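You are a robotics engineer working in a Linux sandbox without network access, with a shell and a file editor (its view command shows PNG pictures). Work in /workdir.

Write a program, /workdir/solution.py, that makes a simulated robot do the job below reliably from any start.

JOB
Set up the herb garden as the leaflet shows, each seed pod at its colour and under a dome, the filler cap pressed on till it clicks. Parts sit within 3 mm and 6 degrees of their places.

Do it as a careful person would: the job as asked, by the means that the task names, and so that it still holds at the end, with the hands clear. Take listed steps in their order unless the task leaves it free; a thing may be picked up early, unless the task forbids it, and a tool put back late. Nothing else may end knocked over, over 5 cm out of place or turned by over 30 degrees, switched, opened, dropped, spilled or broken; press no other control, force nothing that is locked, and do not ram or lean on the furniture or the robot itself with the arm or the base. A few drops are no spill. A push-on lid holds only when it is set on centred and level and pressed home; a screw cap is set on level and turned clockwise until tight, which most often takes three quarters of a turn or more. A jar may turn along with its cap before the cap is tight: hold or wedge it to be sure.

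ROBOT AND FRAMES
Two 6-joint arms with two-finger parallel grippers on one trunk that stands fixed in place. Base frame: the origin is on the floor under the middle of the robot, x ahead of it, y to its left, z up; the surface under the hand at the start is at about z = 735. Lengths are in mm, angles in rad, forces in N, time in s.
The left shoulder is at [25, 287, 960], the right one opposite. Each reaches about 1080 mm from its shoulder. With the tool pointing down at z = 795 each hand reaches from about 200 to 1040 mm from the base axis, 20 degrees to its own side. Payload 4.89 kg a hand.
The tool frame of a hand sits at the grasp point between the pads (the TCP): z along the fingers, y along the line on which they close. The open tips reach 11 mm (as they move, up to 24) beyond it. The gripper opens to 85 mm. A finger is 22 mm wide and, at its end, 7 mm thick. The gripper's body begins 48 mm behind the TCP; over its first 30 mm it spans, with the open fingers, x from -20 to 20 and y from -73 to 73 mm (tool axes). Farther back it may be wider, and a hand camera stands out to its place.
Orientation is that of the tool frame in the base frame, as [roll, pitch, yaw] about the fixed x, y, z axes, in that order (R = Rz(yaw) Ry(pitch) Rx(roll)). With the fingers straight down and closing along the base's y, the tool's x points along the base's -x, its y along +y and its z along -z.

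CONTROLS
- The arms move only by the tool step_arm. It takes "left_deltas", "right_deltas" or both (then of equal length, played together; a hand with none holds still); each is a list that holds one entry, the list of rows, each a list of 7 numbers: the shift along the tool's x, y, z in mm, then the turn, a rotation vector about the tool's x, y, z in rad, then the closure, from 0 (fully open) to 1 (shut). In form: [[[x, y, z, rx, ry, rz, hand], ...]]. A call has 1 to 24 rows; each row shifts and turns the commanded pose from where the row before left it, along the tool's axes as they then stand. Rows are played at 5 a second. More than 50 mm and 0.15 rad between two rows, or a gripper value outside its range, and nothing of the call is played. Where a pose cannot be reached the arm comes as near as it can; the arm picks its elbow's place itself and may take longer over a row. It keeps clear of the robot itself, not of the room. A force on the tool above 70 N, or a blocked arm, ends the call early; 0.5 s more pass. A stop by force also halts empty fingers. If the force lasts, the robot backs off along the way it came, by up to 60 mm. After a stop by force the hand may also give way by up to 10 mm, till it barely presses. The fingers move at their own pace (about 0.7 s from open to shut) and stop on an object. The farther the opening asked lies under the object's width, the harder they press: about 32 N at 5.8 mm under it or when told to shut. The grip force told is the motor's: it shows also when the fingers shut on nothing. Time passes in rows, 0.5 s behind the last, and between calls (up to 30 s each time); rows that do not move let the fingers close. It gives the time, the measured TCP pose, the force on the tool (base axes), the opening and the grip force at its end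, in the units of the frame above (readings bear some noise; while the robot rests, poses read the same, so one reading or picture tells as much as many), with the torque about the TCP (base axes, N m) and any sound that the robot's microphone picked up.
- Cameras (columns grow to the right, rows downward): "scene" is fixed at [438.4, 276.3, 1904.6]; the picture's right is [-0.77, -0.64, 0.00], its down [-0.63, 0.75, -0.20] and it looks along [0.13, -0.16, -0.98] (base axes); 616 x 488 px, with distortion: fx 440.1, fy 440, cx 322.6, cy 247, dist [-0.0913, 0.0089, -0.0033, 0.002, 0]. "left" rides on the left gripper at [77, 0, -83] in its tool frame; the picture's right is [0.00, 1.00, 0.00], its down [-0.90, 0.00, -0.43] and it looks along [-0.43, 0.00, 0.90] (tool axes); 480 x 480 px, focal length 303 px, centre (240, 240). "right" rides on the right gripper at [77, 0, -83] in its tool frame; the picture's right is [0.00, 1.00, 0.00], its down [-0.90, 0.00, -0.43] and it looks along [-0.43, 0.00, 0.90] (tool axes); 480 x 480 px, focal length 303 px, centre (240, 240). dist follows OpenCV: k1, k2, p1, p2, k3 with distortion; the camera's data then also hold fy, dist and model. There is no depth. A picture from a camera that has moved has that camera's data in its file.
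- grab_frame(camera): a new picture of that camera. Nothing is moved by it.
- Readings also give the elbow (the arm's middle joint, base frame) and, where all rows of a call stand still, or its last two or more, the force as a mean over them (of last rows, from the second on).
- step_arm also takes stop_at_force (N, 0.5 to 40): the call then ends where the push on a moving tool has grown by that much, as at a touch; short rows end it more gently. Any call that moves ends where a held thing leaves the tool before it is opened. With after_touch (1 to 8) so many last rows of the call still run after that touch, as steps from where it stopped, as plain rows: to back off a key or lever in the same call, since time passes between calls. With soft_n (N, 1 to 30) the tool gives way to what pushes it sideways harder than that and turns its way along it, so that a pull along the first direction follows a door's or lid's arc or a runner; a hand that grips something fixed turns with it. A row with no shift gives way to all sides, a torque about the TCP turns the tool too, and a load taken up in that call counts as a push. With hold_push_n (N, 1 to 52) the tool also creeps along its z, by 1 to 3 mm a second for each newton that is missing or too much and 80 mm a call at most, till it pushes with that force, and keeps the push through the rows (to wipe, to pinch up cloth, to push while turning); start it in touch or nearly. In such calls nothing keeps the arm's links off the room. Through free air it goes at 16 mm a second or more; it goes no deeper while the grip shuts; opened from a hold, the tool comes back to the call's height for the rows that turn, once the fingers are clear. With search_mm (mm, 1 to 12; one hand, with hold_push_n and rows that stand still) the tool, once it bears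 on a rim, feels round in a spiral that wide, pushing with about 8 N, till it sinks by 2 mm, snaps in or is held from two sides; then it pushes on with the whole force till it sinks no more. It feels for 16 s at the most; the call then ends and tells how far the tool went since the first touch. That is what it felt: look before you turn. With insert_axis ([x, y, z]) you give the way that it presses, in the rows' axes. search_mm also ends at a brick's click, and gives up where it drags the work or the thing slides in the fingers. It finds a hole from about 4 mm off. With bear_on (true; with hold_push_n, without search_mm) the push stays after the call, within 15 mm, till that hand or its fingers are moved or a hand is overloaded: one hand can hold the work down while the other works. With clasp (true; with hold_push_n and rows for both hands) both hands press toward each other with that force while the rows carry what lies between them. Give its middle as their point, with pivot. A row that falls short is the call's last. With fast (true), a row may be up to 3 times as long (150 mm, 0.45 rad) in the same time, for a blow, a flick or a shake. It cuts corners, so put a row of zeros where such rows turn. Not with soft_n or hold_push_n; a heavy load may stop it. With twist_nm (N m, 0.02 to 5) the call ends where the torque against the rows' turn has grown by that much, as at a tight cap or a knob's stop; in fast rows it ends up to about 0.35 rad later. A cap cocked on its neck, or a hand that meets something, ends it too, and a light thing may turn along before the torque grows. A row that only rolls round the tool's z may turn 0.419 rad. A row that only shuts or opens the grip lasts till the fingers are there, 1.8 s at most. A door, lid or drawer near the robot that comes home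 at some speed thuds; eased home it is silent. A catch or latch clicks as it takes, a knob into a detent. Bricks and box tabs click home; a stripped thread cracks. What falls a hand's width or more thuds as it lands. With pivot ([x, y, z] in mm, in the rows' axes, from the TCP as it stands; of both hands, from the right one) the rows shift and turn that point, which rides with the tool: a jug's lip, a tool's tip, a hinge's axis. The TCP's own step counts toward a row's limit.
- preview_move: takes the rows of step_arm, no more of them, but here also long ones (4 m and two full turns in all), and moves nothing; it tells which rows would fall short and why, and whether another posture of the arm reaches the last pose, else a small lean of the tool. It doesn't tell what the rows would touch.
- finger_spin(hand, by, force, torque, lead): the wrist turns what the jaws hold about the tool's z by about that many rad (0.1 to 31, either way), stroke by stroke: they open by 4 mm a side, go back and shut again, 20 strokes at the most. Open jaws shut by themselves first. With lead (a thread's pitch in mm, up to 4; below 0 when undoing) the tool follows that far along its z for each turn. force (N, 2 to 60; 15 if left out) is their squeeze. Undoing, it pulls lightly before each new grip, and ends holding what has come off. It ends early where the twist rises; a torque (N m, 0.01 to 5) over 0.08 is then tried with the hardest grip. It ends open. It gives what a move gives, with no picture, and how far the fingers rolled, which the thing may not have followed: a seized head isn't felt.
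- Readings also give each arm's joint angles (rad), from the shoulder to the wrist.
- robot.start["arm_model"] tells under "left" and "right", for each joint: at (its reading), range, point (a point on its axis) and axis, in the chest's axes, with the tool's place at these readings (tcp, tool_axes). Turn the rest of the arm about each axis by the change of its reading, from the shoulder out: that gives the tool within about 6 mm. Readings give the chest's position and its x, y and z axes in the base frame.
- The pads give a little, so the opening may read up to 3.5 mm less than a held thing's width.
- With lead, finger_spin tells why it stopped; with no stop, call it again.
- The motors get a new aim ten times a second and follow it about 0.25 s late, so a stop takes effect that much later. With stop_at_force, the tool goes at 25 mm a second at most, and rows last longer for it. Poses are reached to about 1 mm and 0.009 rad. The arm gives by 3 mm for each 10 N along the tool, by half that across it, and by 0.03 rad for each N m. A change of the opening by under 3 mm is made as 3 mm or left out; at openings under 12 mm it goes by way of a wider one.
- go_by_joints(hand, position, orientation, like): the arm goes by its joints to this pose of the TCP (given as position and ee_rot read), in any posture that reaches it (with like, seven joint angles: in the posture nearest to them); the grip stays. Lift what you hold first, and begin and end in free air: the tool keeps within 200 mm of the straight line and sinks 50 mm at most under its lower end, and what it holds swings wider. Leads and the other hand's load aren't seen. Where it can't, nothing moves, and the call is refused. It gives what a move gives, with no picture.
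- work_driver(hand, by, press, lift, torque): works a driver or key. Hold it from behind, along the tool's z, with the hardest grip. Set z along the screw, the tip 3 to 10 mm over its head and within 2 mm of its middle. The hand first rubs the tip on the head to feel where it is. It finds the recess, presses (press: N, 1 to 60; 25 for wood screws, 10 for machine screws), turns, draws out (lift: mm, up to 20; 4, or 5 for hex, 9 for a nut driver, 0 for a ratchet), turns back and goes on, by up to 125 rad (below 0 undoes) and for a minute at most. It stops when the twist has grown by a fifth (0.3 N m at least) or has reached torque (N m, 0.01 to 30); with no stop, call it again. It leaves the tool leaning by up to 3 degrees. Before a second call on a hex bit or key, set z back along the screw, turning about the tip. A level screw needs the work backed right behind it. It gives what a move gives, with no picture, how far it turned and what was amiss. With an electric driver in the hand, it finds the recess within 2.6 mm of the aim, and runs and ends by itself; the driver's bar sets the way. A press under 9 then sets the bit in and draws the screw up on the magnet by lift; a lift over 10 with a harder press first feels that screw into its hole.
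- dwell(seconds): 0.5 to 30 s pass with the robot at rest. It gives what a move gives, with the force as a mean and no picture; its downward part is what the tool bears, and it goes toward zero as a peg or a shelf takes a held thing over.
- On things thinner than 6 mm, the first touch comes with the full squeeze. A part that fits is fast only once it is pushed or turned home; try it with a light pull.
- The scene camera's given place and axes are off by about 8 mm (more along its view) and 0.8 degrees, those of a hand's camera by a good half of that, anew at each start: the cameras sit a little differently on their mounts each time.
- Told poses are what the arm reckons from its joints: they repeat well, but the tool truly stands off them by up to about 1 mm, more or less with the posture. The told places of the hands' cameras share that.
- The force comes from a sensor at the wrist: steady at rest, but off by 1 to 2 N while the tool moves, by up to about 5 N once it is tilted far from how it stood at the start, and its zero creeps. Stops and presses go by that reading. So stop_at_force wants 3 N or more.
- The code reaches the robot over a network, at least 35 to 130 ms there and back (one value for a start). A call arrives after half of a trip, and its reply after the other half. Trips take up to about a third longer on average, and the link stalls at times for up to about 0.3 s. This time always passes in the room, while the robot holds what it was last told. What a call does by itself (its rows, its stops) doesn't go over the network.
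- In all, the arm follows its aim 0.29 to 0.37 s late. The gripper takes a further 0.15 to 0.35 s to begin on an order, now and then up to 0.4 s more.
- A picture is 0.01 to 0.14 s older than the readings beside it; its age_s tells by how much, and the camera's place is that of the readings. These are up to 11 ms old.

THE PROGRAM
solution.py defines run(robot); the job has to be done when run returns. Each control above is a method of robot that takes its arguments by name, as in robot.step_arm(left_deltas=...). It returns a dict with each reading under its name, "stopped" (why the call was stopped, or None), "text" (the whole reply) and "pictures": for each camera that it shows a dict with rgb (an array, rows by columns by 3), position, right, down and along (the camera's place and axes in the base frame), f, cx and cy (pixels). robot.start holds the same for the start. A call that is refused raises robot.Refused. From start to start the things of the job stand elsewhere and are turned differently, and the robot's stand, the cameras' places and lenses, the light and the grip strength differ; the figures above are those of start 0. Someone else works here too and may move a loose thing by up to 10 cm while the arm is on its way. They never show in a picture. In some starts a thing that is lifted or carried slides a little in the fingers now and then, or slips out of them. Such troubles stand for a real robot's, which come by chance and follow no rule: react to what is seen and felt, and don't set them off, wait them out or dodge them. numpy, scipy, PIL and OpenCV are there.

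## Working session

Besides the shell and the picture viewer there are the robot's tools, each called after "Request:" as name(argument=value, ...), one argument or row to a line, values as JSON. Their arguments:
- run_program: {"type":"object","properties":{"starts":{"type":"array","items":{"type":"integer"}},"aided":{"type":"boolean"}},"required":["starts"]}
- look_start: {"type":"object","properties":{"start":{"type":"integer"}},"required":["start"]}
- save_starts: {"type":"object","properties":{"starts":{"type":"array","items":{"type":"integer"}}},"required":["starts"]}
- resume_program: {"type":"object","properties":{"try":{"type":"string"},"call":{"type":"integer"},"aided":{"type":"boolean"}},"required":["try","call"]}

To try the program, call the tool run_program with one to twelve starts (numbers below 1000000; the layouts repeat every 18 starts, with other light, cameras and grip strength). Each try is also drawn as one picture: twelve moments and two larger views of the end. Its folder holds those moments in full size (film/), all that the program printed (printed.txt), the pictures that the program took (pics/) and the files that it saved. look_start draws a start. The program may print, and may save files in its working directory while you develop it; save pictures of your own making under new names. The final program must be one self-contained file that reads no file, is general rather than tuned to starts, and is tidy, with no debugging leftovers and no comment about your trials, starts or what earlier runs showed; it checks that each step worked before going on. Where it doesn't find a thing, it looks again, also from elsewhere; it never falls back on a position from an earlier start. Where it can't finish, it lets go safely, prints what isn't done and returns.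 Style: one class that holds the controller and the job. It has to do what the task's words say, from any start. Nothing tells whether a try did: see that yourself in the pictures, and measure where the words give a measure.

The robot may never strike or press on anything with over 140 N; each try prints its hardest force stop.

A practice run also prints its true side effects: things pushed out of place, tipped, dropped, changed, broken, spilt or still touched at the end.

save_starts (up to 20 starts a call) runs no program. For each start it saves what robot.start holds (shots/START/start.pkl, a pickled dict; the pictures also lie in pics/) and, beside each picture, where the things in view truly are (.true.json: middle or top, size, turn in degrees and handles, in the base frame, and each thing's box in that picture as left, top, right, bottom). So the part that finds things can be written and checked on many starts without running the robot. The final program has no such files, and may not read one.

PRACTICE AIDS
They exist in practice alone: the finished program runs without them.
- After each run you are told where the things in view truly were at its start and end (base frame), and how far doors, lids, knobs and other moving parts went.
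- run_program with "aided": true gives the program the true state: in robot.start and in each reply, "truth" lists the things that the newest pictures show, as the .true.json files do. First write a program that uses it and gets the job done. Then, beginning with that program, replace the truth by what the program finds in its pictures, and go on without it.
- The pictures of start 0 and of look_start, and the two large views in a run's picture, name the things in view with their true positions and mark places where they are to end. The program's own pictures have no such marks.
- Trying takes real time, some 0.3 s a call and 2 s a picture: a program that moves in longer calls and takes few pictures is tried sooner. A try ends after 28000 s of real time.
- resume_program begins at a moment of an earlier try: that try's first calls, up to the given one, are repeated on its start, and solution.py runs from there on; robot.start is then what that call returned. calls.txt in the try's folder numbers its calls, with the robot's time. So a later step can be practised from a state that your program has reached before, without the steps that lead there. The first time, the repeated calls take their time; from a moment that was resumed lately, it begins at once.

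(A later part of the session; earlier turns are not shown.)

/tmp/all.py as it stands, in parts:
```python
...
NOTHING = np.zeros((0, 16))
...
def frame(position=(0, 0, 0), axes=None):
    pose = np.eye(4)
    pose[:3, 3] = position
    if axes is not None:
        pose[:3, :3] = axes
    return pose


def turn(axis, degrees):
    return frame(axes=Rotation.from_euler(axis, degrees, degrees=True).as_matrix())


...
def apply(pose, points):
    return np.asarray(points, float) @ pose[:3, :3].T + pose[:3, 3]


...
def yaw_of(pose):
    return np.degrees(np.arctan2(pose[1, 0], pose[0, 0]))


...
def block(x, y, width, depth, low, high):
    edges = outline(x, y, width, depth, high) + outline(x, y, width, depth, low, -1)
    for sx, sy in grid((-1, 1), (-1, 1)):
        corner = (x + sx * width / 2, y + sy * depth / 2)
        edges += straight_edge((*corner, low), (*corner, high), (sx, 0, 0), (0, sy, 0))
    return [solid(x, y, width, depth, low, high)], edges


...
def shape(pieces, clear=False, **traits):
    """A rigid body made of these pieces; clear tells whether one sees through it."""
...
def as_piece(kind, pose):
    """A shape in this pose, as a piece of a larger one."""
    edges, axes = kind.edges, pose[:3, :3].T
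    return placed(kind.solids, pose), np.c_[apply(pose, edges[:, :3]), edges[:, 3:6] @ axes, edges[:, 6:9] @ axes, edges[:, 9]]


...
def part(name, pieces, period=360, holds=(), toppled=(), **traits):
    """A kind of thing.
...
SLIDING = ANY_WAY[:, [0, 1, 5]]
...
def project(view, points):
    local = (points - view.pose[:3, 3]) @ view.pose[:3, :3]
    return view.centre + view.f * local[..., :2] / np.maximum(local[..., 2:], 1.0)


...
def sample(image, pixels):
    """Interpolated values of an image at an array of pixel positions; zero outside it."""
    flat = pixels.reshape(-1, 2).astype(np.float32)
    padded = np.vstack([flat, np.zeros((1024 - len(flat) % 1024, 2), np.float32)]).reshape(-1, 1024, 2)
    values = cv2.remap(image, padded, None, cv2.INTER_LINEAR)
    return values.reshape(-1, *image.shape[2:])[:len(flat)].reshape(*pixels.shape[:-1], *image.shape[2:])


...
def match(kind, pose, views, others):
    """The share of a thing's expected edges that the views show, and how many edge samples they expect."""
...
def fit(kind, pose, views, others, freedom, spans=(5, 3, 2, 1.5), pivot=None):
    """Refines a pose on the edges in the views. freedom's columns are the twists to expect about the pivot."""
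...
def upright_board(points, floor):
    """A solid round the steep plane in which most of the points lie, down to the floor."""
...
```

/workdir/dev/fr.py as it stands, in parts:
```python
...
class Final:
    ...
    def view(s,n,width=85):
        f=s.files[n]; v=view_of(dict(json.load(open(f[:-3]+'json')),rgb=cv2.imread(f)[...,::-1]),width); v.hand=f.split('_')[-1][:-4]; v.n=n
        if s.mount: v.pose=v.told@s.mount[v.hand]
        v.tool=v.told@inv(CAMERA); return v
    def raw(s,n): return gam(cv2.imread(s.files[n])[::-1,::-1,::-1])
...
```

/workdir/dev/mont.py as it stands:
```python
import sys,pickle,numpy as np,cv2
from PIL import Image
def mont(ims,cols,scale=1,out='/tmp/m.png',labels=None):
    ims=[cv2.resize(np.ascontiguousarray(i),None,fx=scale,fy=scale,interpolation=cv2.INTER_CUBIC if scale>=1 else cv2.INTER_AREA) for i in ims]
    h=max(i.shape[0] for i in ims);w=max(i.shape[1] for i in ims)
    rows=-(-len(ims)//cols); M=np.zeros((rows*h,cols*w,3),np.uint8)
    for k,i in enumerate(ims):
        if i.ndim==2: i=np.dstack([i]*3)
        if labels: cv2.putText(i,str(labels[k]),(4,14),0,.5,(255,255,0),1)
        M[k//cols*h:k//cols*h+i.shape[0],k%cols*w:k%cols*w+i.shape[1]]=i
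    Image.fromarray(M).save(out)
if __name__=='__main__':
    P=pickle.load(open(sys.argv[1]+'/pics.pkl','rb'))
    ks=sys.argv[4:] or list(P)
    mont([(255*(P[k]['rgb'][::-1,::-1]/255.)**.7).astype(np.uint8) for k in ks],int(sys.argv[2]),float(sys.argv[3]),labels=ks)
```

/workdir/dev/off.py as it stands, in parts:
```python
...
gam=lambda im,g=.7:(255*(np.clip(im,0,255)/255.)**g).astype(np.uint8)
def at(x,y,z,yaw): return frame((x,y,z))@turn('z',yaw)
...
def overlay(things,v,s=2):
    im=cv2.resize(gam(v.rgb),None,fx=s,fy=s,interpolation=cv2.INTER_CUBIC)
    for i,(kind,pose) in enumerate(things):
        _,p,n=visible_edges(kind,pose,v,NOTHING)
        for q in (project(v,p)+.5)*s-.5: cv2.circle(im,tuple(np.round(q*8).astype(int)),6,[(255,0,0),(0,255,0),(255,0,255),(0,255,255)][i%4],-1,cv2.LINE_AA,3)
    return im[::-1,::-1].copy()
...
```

```bash
cd /workdir; sed -n 1450,1716p solution.py; cat dev/fr.py
```

```text
                        best = min(best, move, key=cost_of)
        return best

    # ------------------------------------------------------------ handling

    def confirm(self, thing, view):
        """Updates where a thing is from a close view; tells whether it is still about where it was."""
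        kind, others, near = thing.kind, self.opaque(thing), np.arange(-8, 8.1, 0.8)
        pose = fit(kind, likeliest(kind, [thing.pose], grid(near, near, [0]), [view], 0.008), [view], others, SLIDING,
                   (3, 2, 1.5))
        there = match(kind, pose, [view], others)[0] > 0.75 * kind.proof
        if there:
            thing.pose = pose
        return there

    def check_hold(self, thing, views):
        """Updates how a held thing sits in the hand, if it looks different; gives how far it has moved."""
        looks, others, tool = thing.kind if len(views) > 1 else thing.looks, self.opaque(thing), views[0].tool
        before = tool @ thing.in_hand
        now = slid(looks, before, views, others)
        score = match(looks, now, views, others)[0]
        gain = score - match(looks, before, views, others)[0]
        moved = norm(apply(now, looks.points) - apply(before, looks.points), axis=1).max()
        refined = looks is thing.kind and gain > 0 and moved < 3 * len(views)
        changed = refined or gain > np.clip(0.4 * score, 0.12, 0.2) / len(views) and moved > 1.5
        thing.pose = now if changed else before
        thing.in_hand = inv(tool) @ thing.pose
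        return moved * changed

    def let_go(self, hand, stop):
        """Opens the fingers as far as there is room and takes them clear."""
        self.held = None
        self.set_fingers(hand, stop.opening)
        self.move(hand, frame(stop.away) @ self.aim[hand], stride=15)

    def holds_as_planned(self, move, tool):
        """Whether the fingers, sent to this tool pose, have the thing as the grasp wants it, by feel and by sight."""
        hand, thing, kind = move.hand, move.thing, move.thing.kind
        if not self.gripping(hand) or self.width(hand) > move.grasp.width + 2.5:
            return False
        view, others = self.snap(hand), self.opaque(thing)
        thing.in_hand = frame(apply(inv(view.tool), tool[:3, 3]) * (1, 0, 1)) @ inv(move.grasp.pose)
        # Unless the view shows much of a large part, the grasp places it better, and only later changes count.
        well_seen = kind.large and match(kind, view.tool @ thing.in_hand, [view], others)[1] > 55
        thing.looks = kind if well_seen else as_seen(kind, view.tool @ thing.in_hand, view, others)
        moved = self.check_hold(thing, [view])
        score, count = match(thing.looks, thing.pose, [view], others)
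        return moved < 8 and (count < 25 or score > 0.9 * kind.proof)

    def pick_up(self, move):
        hand, thing, grasp = move.hand, move.thing, move.grasp
        name, planned = thing.kind.name, thing.pose
        self.take_turn(hand)
        self.opening[hand] = move.pick.opening
        self.travel(hand, frame(move.pick.away) @ thing.pose @ grasp.pose)
        if not self.confirm(thing, self.snap(hand)) or spacing(planned, thing.pose) > 4:
            self.lose(thing)
            raise Mishap(f'the {name} is not where it was')
        tool = thing.pose @ grasp.pose
        arrived = self.move(hand, frame(0.8 * move.pick.away) @ tool, tool, stride=5, stop_at_force=5)
        if arrived:
            self.set_fingers(hand, grasp.width - thing.kind.squeeze)
        if not (arrived and self.holds_as_planned(move, tool)):
            self.let_go(hand, move.pick)
            self.lose(thing)
            raise Mishap(f'the fingers did not get hold of the {name}')
        self.held, thing.misses, move.origin = move, 0, frame(move.aside) @ self.aim[hand]
        self.move(hand, move.origin, raised(move.origin, 30), stride=10)

    def put_back(self, move):
        """Sets the held thing down where it was picked up."""
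        self.take_turn(move.hand)
        self.travel(move.hand, raised(move.origin, 45))
        if self.lower(move.hand, move.origin[2, 3]) == np.inf:
            raise Mishap(f'the {move.thing.kind.name} could not be put back')
        self.let_go(move.hand, move.pick)
        self.lose(move.thing)

    def lower(self, hand, level, entry=0, spiral=0):
        """Lowers a held thing by touch; gives how far above a level the tool stopped, infinite if it met nothing.

        A part that has to go entry mm into its seat is pushed on for as long as that helps.
        If it stays on the rim, it is moved round in a spiral that many mm wide.
        """
        short, searched = np.inf, False
        for force in (4, 8, 8, 8, 8, 8, 8):
            start = self.aim[hand]
            if self.move(hand, raised(start, level - 16 - start[2, 3]), stride=2.5, stop_at_force=force):
                return np.inf
            gained, short = short - (self.aim[hand][2, 3] - level), self.aim[hand][2, 3] - level
            if short < 2.5 or not entry or gained < 1.5 and (searched or short < entry / 2):
                break
            if gained < 1.5:
                self.play(hand, np.zeros((3, 6)), hold_push_n=10, search_mm=spiral, insert_axis=(-start[2, :3]).tolist())
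                self.aim[hand], self.inspected = self.measured(hand), None
                short, searched = np.inf, True
        return short

    def watch(self, holder, target):
        """Brings the free hand's camera to where it sees a target from the side; tells whether there is room."""
        tool = side_viewpoint(holder, self.aim[holder], target, self.table + 255, self.room())
        if tool is not None:
            self.opening[OTHER[holder]] = WIDE_OPEN
            self.travel(OTHER[holder], tool)
        return tool is not None

    def set_down(self, move):
        """Brings the held thing to its seat or to a free spot, aiming by the camera and lowering by touch."""
        hand, thing, step = move.hand, move.thing, move.step
        name, entry, goal = thing.kind.name, thing.kind.entry if step else 4, move.goal
        spin = inv(self.seat(step)) @ goal if step else None
        self.take_turn(hand)
        self.travel(hand, raised(goal @ inv(thing.in_hand), entry + 16))
        watched = step and thing.kind is POST and self.watch(hand, thing.pose[:3, 3])
        for _ in range(3):
            views = [self.snap(hand), *([self.side_view(hand)] if watched else [])]
            if self.check_hold(thing, views) > 12:
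                return
            if step and not self.register(views[:1], 0):
                raise Mishap('the tank is not where it was')
            goal = self.seat(step) @ spin if step else goal
            tool = goal @ inv(thing.pose) @ self.aim[hand]
            aimed = norm((goal - thing.pose)[:2, 3]) < 0.7
            self.move(hand, raised(tool, entry + 7), stride=10)
            if aimed or not step:
                break
        self.heard, level = '', tool[2, 3] + CAP_STROKE * (thing.kind is CAP)
        if self.lower(hand, level, entry if step else 0, thing.kind.spiral) > (thing.kind.drop if step else 8):
            thing.misses += 1
            self.move(hand, raised(tool, entry + 20), stride=5)
            raise Mishap(f'the {name} did not go down into its place')
        if step and thing.kind is DECK:
            self.draw_back(hand)
        if step and thing.kind is HOOD:
            self.square_up(hand, step.base)
        self.let_go(hand, move.place)
        thing.pose, thing.misses = goal, 0
        if step:
            self.finish(hand, step, thing)
            if not self.sits(step, [self.snap(hand)]):
                self.inspected = None
        else:
            self.lose(thing)

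    def draw_back(self, hand):
        """Squares the held deck on the tank's back wall, so that its front edge cannot stay on the rim."""
        tool = self.aim[hand]
        for shift in (2.2, 1.2):
            self.move(hand, frame(shift * self.tank.pose[:3, 1]) @ tool, stride=1)

    def square_up(self, hand, post):
        """Turns the held hood square to the tank; the post under it has some play in its socket."""
        angle = np.radians(yaw_of(inv(self.held.thing.pose) @ self.tank.pose))
        self.move(hand, nudged(self.aim[hand], np.r_[0, 0, 0, angle * UP], self.held.thing.pose[:3, 3]))
        post.part.pose = self.seat(post)

    def finish(self, hand, step, thing):
        """Counts a step as done with this part; the cap has to click first."""
        thing.pose = self.seat(step)
        if thing.kind is CAP and 'snap' not in self.heard:
            self.press_home(hand, thing)
            if 'snap' not in self.heard:
                thing.misses += 1
                self.lose(thing)
                raise Mishap('the filler cap did not click')
        step.part = thing

    def press_home(self, hand, cap):
        """Presses the cap with the shut fingertips, a little harder each time, till it clicks."""
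        tool = min((tool_down(apply(cap.pose, UP * (CAP.size[2] + CAP_STROKE + tip_reach(0))), yaw) for yaw in ALL_ROUND),
                   key=lambda tool: strain(hand, tool))
        self.take_turn(hand)
        self.set_fingers(hand, 0)
        self.travel(hand, raised(tool, 25))
        for depth in np.arange(0, 32, 2.5):
            if 'snap' in self.heard or self.force(hand)[2] > 55 or not self.move(hand, raised(tool, -depth), stride=3):
                break
        self.move(hand, raised(tool, 55), stride=10)
        self.set_fingers(hand, WIDE_OPEN)

    # ------------------------------------------------------------ the job

    def check_work(self, hand):
        """Inspects the garden; a part that is amiss counts as loose again, unless it is fast or under others."""
        latest = [step.kind for step in self.steps if step.part][-1:]
        uppermost = [step for step in self.steps if step.kind in (*latest, DOME) and step.kind is not CAP]
        doubtful = self.inspect(hand, THREE_SIDES, uppermost)
        amiss = doubtful and self.inspect(hand, np.add(ALL_SIDES, (15, 0)), doubtful)
        for step in amiss:
            self.lose(step.part)
            step.part.misses, step.part = 2, None
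        if amiss:
            raise Mishap(f'the {amiss[0].kind.name} does not sit right')

    def advance(self, step):
        """Does the next thing that a step needs."""
        if self.tank.last_seen is None:
            return self.survey()
        if not self.held:
            for thing in self.missing():
                needed = thing.kind is TANK or thing.kind is step.kind and (step.kind is POD or not self.parts_for(step))
                if needed or thing.sought_at is not step.kind:
                    thing.sought_at = step.kind
                    return self.look_for(thing, step.tries)
            for thing in self.parts_for(step):
                if thing.misses < 2 and self.in_place(step, thing.pose):
                    self.inspected = None
                    return self.finish('left', step, thing)
        move = self.next_move(step)
        hand = move.hand if move.cost < np.inf else 'left'
        if self.inspected != (hand, step.kind):
            self.check_work(hand)
            self.inspected = (hand, step.kind)
        elif move.cost == np.inf:
            if self.held:
                self.put_back(self.held)
            for thing in self.parts_for(step):
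                self.lose(thing)
            raise Mishap(f'there is no way to bring the {step.kind.name} to its place')
        else:
            if not self.held:
                self.pick_up(move)
            self.set_down(move)

    def work(self):
        """Takes the steps in their order, then checks the last; gives what stopped the work, if anything did."""
        while True:
            step = next((step for step in self.steps if not step.part), None)
            counted = step or self.steps[-1]
            counted.tries += 1
            try:
                if not step:
                    return self.check_work('right')
                self.advance(step)
            except Mishap as mishap:
                if counted.tries > PATIENCE:
                    return mishap
                if self.held:
                    self.inspected = None
            if counted.tries > 2 * PATIENCE:
                return Mishap(f'the {counted.kind.name} took too many tries')

    def withdraw(self):
        """Puts back whatever is still held, or else sets it down where it is, and takes both hands away."""
        with suppress(Mishap):
            if self.held:
                self.put_back(self.held)
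        with suppress(Mishap):
            if self.held:
                hand, tool = self.held.hand, self.aim[self.held.hand]
                self.move(hand, raised(tool, self.table - tool[2, 3]), stride=5, stop_at_force=4)
                self.let_go(hand, Record(opening=self.held.pick.opening, away=120 * UP))
        for hand in HANDS:
            with suppress(Mishap):
                self.stand_aside(hand)

    def run(self):
        trouble = self.work()
        self.withdraw()
        if trouble:
            print(f'Stopped: {trouble}. Not done:', ', '.join(step.kind.name for step in self.steps if not step.part))
        else:
            print('The herb garden is set up.')


def run(robot):
    Gardener(robot).run()
# replay of runs from their pics/ folder
from off import *
import off
ST=pickle.load(open('../shots/0/start.pkl','rb'))
class Final:
    def __init__(s,name):
        s.d=sorted(glob.glob(f'/workdir/runs/{name}'))[0]; s.name=os.path.basename(s.d)
        s.files=[f for f in sorted(glob.glob(s.d+'/pics/*.png'),key=lambda f:int(os.path.basename(f).split('_')[0])) if '/000_' not in f]
        s.mount=None; f=f'/tmp/fcal_{s.name}.pkl'
        if not os.path.exists(f):
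            V=[s.view(n) for n in range(14)]
            pickle.dump({h:calibrate([v for v in V if v.hand==h]) for h in HANDS},open(f,'wb'))
        C=pickle.load(open(f,'rb')); s.mount={h:C[h][0] for h in C}; s.pts=np.vstack([c[1] for c in C.values()])
    def view(s,n,width=85):
        f=s.files[n]; v=view_of(dict(json.load(open(f[:-3]+'json')),rgb=cv2.imread(f)[...,::-1]),width); v.hand=f.split('_')[-1][:-4]; v.n=n
        if s.mount: v.pose=v.told@s.mount[v.hand]
        v.tool=v.told@inv(CAMERA); return v
    def raw(s,n): return gam(cv2.imread(s.files[n])[::-1,::-1,::-1])
    def survey(s):
        G=Gardener(Record(start=ST)); V=[s.view(n) for n in range(14)]
        G.take_stock(V,{h:darkest_patch([v for v in V if v.hand==h][:2],(330,sg*320-230),(950,sg*320+230),735) for h,sg in HANDS.items()},s.pts)
        return G,V
if __name__=='__main__':
    VERB[0]=1; R=Final(sys.argv[1]); G,V=R.survey()
```

```bash
cd /workdir/dev; cat > lf.py <<'E'
from fr import *
for name in sys.argv[1:]:
    R=Final(name); p=R.pts; a=p[:,2]-735
    q=p[(a>85)&(a<330)&(norm(p[:,:2],axis=1)<1350)]
    L=upright_board(q,735)
    print(R.name,len(p),len(q),np.round(L[:,:6]), np.round(L[:,[8,11,14]],2))
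E
cat off.py | head -30; ls ../runs | grep -E "^0(23|32|28)" | xargs -P2 -n5 python lf.py
```

```text
import os; os.environ['OMP_NUM_THREADS']='1'; os.environ['OPENBLAS_NUM_THREADS']='1'
import pickle,sys,glob,json,time
_s=''.join(open(f).read() for f in sorted(glob.glob('/workdir/dev/src/*.py'))); open('/tmp/all.py','w').write(_s); exec(compile(_s,'/tmp/all.py','exec'))
cv2.setNumThreads(1)
from mont import mont
np.set_printoptions(suppress=True,precision=2,linewidth=200)
gam=lambda im,g=.7:(255*(np.clip(im,0,255)/255.)**g).astype(np.uint8)
def at(x,y,z,yaw): return frame((x,y,z))@turn('z',yaw)
F4=np.diag([5,5,5,0,0,.1])[:,[0,1,2,5]]; F6=np.diag([5,5,5,.1,.1,.1]);F3=F4[:,[0,1,3]]
def crop(kind,pose,v,size=460,others=NOTHING,pad=20):
    _,p,n=visible_edges(kind,pose,v,others); uv=project(v,p); a=project(v,apply(pose,kind.edges[:,:3])).clip(0,480); c=(a.min(0)+a.max(0))/2; s=size/((a.max(0)-a.min(0)).max()+pad)
    im=cv2.warpAffine(gam(v.rgb),np.array([[s,0,size/2-s*c[0]],[0,s,size/2-s*c[1]]]),(size,size),flags=cv2.INTER_CUBIC)
    for q in (uv-c)*s+size/2: cv2.circle(im,tuple(np.round(q*8).astype(int)),8,(255,0,0),-1,cv2.LINE_AA,3)
    return im[::-1,::-1].copy()
def overlay(things,v,s=2):
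    im=cv2.resize(gam(v.rgb),None,fx=s,fy=s,interpolation=cv2.INTER_CUBIC)
    for i,(kind,pose) in enumerate(things):
        _,p,n=visible_edges(kind,pose,v,NOTHING)
        for q in (project(v,p)+.5)*s-.5: cv2.circle(im,tuple(np.round(q*8).astype(int)),6,[(255,0,0),(0,255,0),(255,0,255),(0,255,255)][i%4],-1,cv2.LINE_AA,3)
    return im[::-1,::-1].copy()
def load(s,cal=True):
    P=pickle.load(open(f'/workdir/runs/{"005" if s==0 else "006"}_start{s}/pics.pkl','rb'))
    W={k:view_of(c,85) for k,c in P.items() if k!='scene' and k[0]!='g'}
    for k,v in W.items(): v.hand=P[k]['hand']
    f=f'/tmp/cal{s}.pkl'
    if not os.path.exists(f): pickle.dump({h:calibrate([v for v in W.values() if v.hand==h]) for h in HANDS},open(f,'wb'))
    C=pickle.load(open(f,'rb'))
    if cal:
        for v in W.values(): v.pose=v.told@C[v.hand][0]
    tr=json.load(open(f'/workdir/shots/{s}/pics/000_scene.true.json'))['things']
023_start54 1051 89 [[983.  90. 861. 228.   7. 146.]] [[-0.86  0.07  0.5 ]]
023_start55 902 31 [[995. -61. 819. 147.   7.  98.]] [[-0.86  0.    0.51]]
023_start56 783 21 [] []
023_start57 908 70 [[751. -12. 873. 221.   7. 159.]] [[ 0.86 -0.11 -0.5 ]]
023_start58 1310 168 [[909. 160. 862. 176.   7. 146.]] [[-0.85  0.17  0.49]]
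023_start49 1203 158 [[890. -37. 849. 223.   7. 131.]] [[-0.87  0.04  0.5 ]]
023_start50 1032 185 [[757. 118. 877. 228.   7. 164.]] [[ 0.86  0.08 -0.5 ]]
023_start51 1148 144 [[751. -26. 873. 227.   7. 160.]] [[ 0.86  0.04 -0.5 ]]
023_start52 796 44 [[745.  93. 872. 209.   7. 158.]] [[ 0.87  0.   -0.49]]
023_start53 963 24 [] []
028_start156 963 83 [[980.  -5. 848. 228.   7. 131.]] [[ 0.86  0.06 -0.51]]
028_start170 597 20 [] []
028_start179 1285 142 [[993.  40. 863. 230.   7. 148.]] [[ 0.86 -0.04 -0.5 ]]
028_start50 1087 209 [[756. 118. 874. 228.   7. 160.]] [[ 0.86  0.08 -0.5 ]]
032_start59 731 32 [[1089. -137.  852.   92.    7.  137.]] [[ 0.86 -0.03 -0.52]]
028_start106 834 76 [[736.  95. 857. 227.   7. 141.]] [[-0.87 -0.01  0.5 ]]
028_start121 1208 158 [[890. -46. 849. 215.   7. 132.]] [[-0.86  0.04  0.5 ]]
028_start123 886 131 [[750. -13. 874. 213.   7. 160.]] [[ 0.87  0.03 -0.5 ]]
028_start135 1177 159 [[881.  22. 865. 229.   7. 150.]] [[-0.86  0.04  0.5 ]]
028_start150 998 124 [[862.  50. 852. 227.   7. 136.]] [[ 0.86 -0.01 -0.51]]
032_start65 1041 132 [[756. 267. 873. 167.   7. 160.]] [[-0.86  0.03  0.5 ]]
032_start66 1255 160 [[991.  -9. 865. 228.   7. 150.]] [[-0.86 -0.06  0.5 ]]
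032_start67 1279 190 [[900. -31. 865. 231.   7. 150.]] [[-0.86  0.04  0.5 ]]
032_start68 992 110 [[737. 187. 853. 159.   7. 135.]] [[ 0.86  0.08 -0.5 ]]
032_start60 1167 112 [[864.  49. 854. 227.   7. 137.]] [[-0.87  0.02  0.5 ]]
032_start61 1020 113 [[748. -81. 877. 224.   7. 164.]] [[ 0.86  0.12 -0.5 ]]
032_start62 924 108 [[733. 124. 866. 230.   7. 151.]] [[ 0.86  0.05 -0.5 ]]
032_start63 1099 158 [[871.  -5. 848. 204.   7. 129.]] [[-0.87  0.04  0.48]]
032_start64 757 38 [] []
```

```bash
cd /workdir/dev; cat mont.py; cat > /tmp/a.py <<'E'
from fr import *
R=Final('032_start64')
ims=[cv2.resize(R.raw(n),(300,300)) for n in range(14)]+[np.zeros((300,300,3),np.uint8)]
cv2.imwrite('/tmp/m.png',np.vstack([np.hstack(ims[i:i+5]) for i in (0,5,10)])[...,::-1])
E
PYTHONPATH=. python /tmp/a.py
```

```text
import sys,pickle,numpy as np,cv2
from PIL import Image
def mont(ims,cols,scale=1,out='/tmp/m.png',labels=None):
    ims=[cv2.resize(np.ascontiguousarray(i),None,fx=scale,fy=scale,interpolation=cv2.INTER_CUBIC if scale>=1 else cv2.INTER_AREA) for i in ims]
    h=max(i.shape[0] for i in ims);w=max(i.shape[1] for i in ims)
    rows=-(-len(ims)//cols); M=np.zeros((rows*h,cols*w,3),np.uint8)
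    for k,i in enumerate(ims):
        if i.ndim==2: i=np.dstack([i]*3)
        if labels: cv2.putText(i,str(labels[k]),(4,14),0,.5,(255,255,0),1)
        M[k//cols*h:k//cols*h+i.shape[0],k%cols*w:k%cols*w+i.shape[1]]=i
    Image.fromarray(M).save(out)
if __name__=='__main__':
    P=pickle.load(open(sys.argv[1]+'/pics.pkl','rb'))
    ks=sys.argv[4:] or list(P)
    mont([(255*(P[k]['rgb'][::-1,::-1]/255.)**.7).astype(np.uint8) for k in ks],int(sys.argv[2]),float(sys.argv[3]),labels=ks)Traceback (most recent call last):
  File "/tmp/a.py", line 1, in <module>
    from fr import *
  File "/workdir/dev/fr.py", line 2, in <module>
    from off import *
  File "/workdir/dev/off.py", line 3, in <module>
    _s=''.join(open(f).read() for f in sorted(glob.glob('/workdir/dev/src/*.py'))); open('/tmp/all.py','w').write(_s); exec(compile(_s,'/tmp/all.py','exec'))
                                                                                                                       ~~~~^^^^^^^^^^^^^^^^^^^^^^^^^^^^^^^^^^
  File "/tmp/all.py", line 11, in <module>
    import cv2
ModuleNotFoundError: No module named 'cv2'
```

View /tmp/m.png

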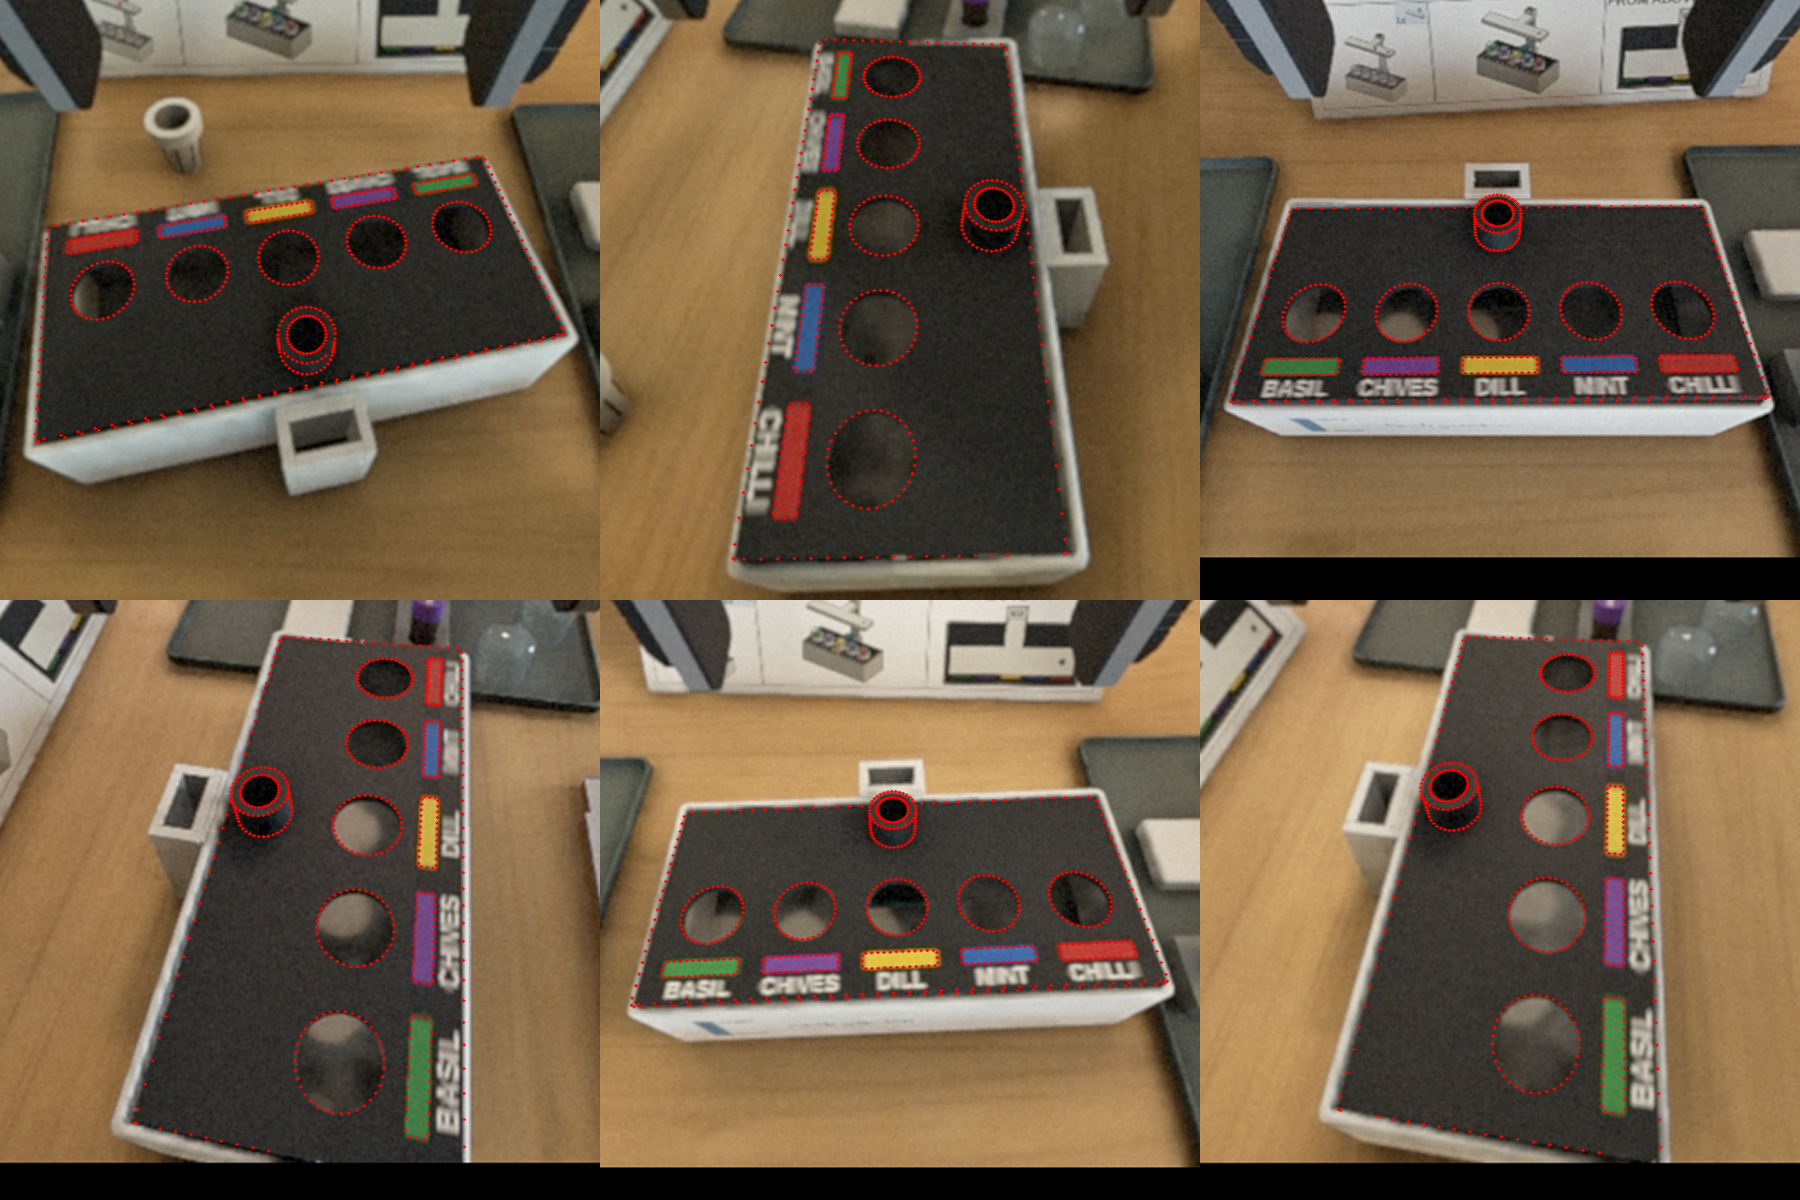

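```bash
cd /workdir/dev; cp /tmp/a.py a.py; python a.py
```

```text
(no output)
```

View /tmp/m.png

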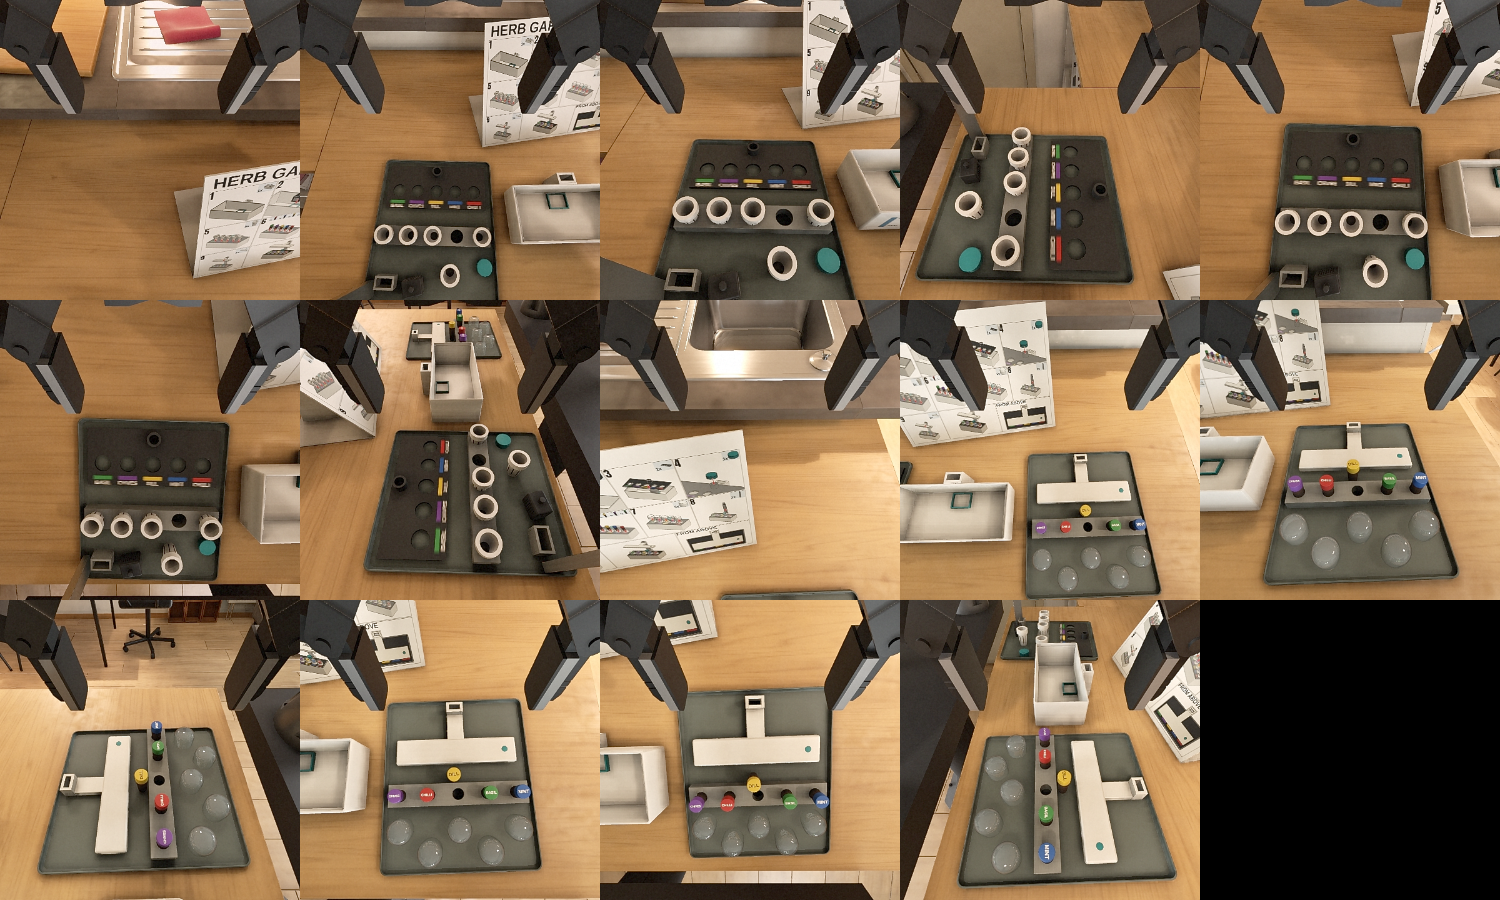

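```bash
cd /workdir/dev; cat > a.py <<'E'
from fr import *
def model(w,h,lean,t=2):
    return part('leaflet',[as_piece(shape([block(0,t/2,w,t,0,h)]),frame((0,0,2))@turn('x',-lean))])
for name in ['032_start67','032_start62','032_start66','023_start51']:
    R=Final(name); V=[R.view(n) for n in range(14)]
    p=R.pts; a=p[:,2]-735
    L=upright_board(p[(a>85)&(a<330)&(norm(p[:,:2],axis=1)<1350)],735)[0]
    A=L[7:].reshape(3,3); up=A[:,2]*np.sign(A[2,2]); foot=L[:3]-up*(L[2]-735)/up[2]
    pose=frame(foot)@turn('z',np.degrees(np.arctan2(up[1],up[0]))-90)
    res=[]
    for w in range(380,450,6):
        for h in range(270,340,6):
            K=model(w,h,30); q=fit(K,pose,V,NOTHING,SLIDING,(8,5,3,2)); res.append((match(K,q,V,NOTHING)[0],w,h,q))
    res.sort(key=lambda r:-r[0]); print(name,[(round(r[0],2),r[1],r[2]) for r in res[:4]],res[0][3][:3,3],yaw_of(res[0][3]))
K=model(*res[0][1:3],30)
mont([overlay([(K,res[0][3])],V[n],1.25) for n in (0,1,2,7,8,13)],3)
E
python a.py
```

```text
032_start67 [(np.float64(0.82), 422, 336), (np.float64(0.8), 422, 330), (np.float64(0.8), 422, 294), (np.float64(0.8), 422, 270)] [829.43 -29.72 735.  ] -92.31627695521945
032_start62 [(np.float64(0.77), 410, 270), (np.float64(0.74), 410, 300), (np.float64(0.73), 410, 330), (np.float64(0.73), 410, 294)] [660.36 122.45 735.  ] -86.81459234940836
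032_start66 [(np.float64(0.83), 422, 336), (np.float64(0.83), 422, 324), (np.float64(0.83), 422, 312), (np.float64(0.83), 422, 306)] [918.78 -13.93 735.  ] -85.77063490241527
023_start51 [(np.float64(0.83), 410, 270), (np.float64(0.82), 410, 324), (np.float64(0.82), 410, 312), (np.float64(0.81), 422, 270)] [672.87 -25.37 735.  ] -87.92944786086173
```

View /tmp/m.png

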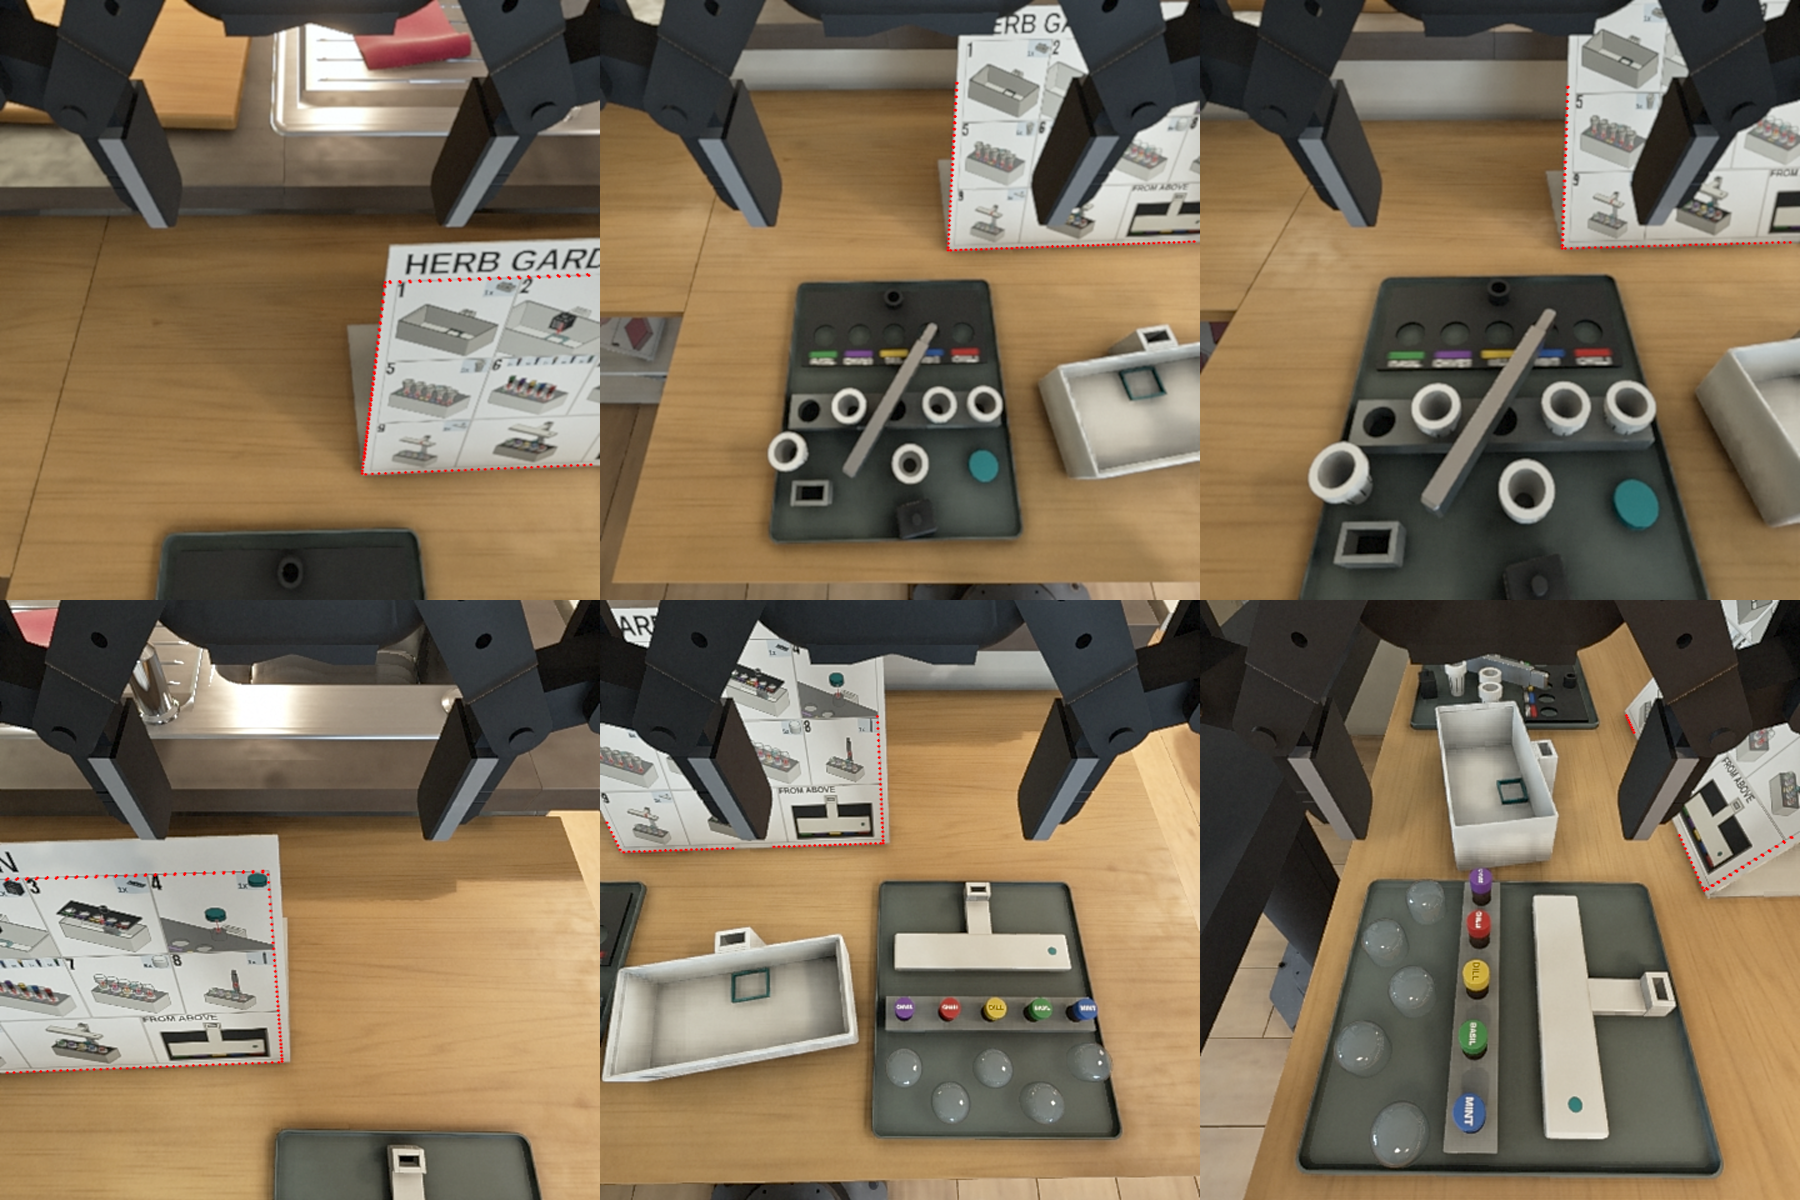

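```bash
cd /workdir/dev; cat > a.py <<'E'
from fr import *
def model(w,h,lean,t=2):
    return part('leaflet',[as_piece(shape([block(0,t/2,w,t,0,h)]),frame((0,0,2))@turn('x',-lean))])
R=Final('023_start51'); V=[R.view(n) for n in range(14)]
K=model(421,300,30); q=fit(K,at(672.9,-30,735,-88),V,NOTHING,SLIDING,(3,2,1.5)); print(q[:3,3],match(K,q,V,NOTHING))
ims=[]
for P,zs in ((q@frame((0,0,2))@turn('x',-30),np.arange(330,-20,-.5)),(q@frame((0,0,2))@turn('x',-90),np.arange(330,-20,-.5))):
  for n in (0,7):
    xs=np.arange(-230,230,.5); g=np.stack(np.meshgrid(xs,zs),-1); p=apply(P,np.dstack([g[...,0],0*g[...,0],g[...,1]]))
    im=gam(sample(V[n].rgb,project(V[n],p)))
    for z in range(0,330,50): cv2.line(im,(0,(330-z)*2),(30,(330-z)*2),(255,0,0)); cv2.line(im,(890,(330-z)*2),(920,(330-z)*2),(255,0,0))
    ims.append(im)
mont(ims,2,1)
E
python a.py
```

```text
[673.04 -30.86 735.  ] (np.float64(0.7926210841047864), 850)
```

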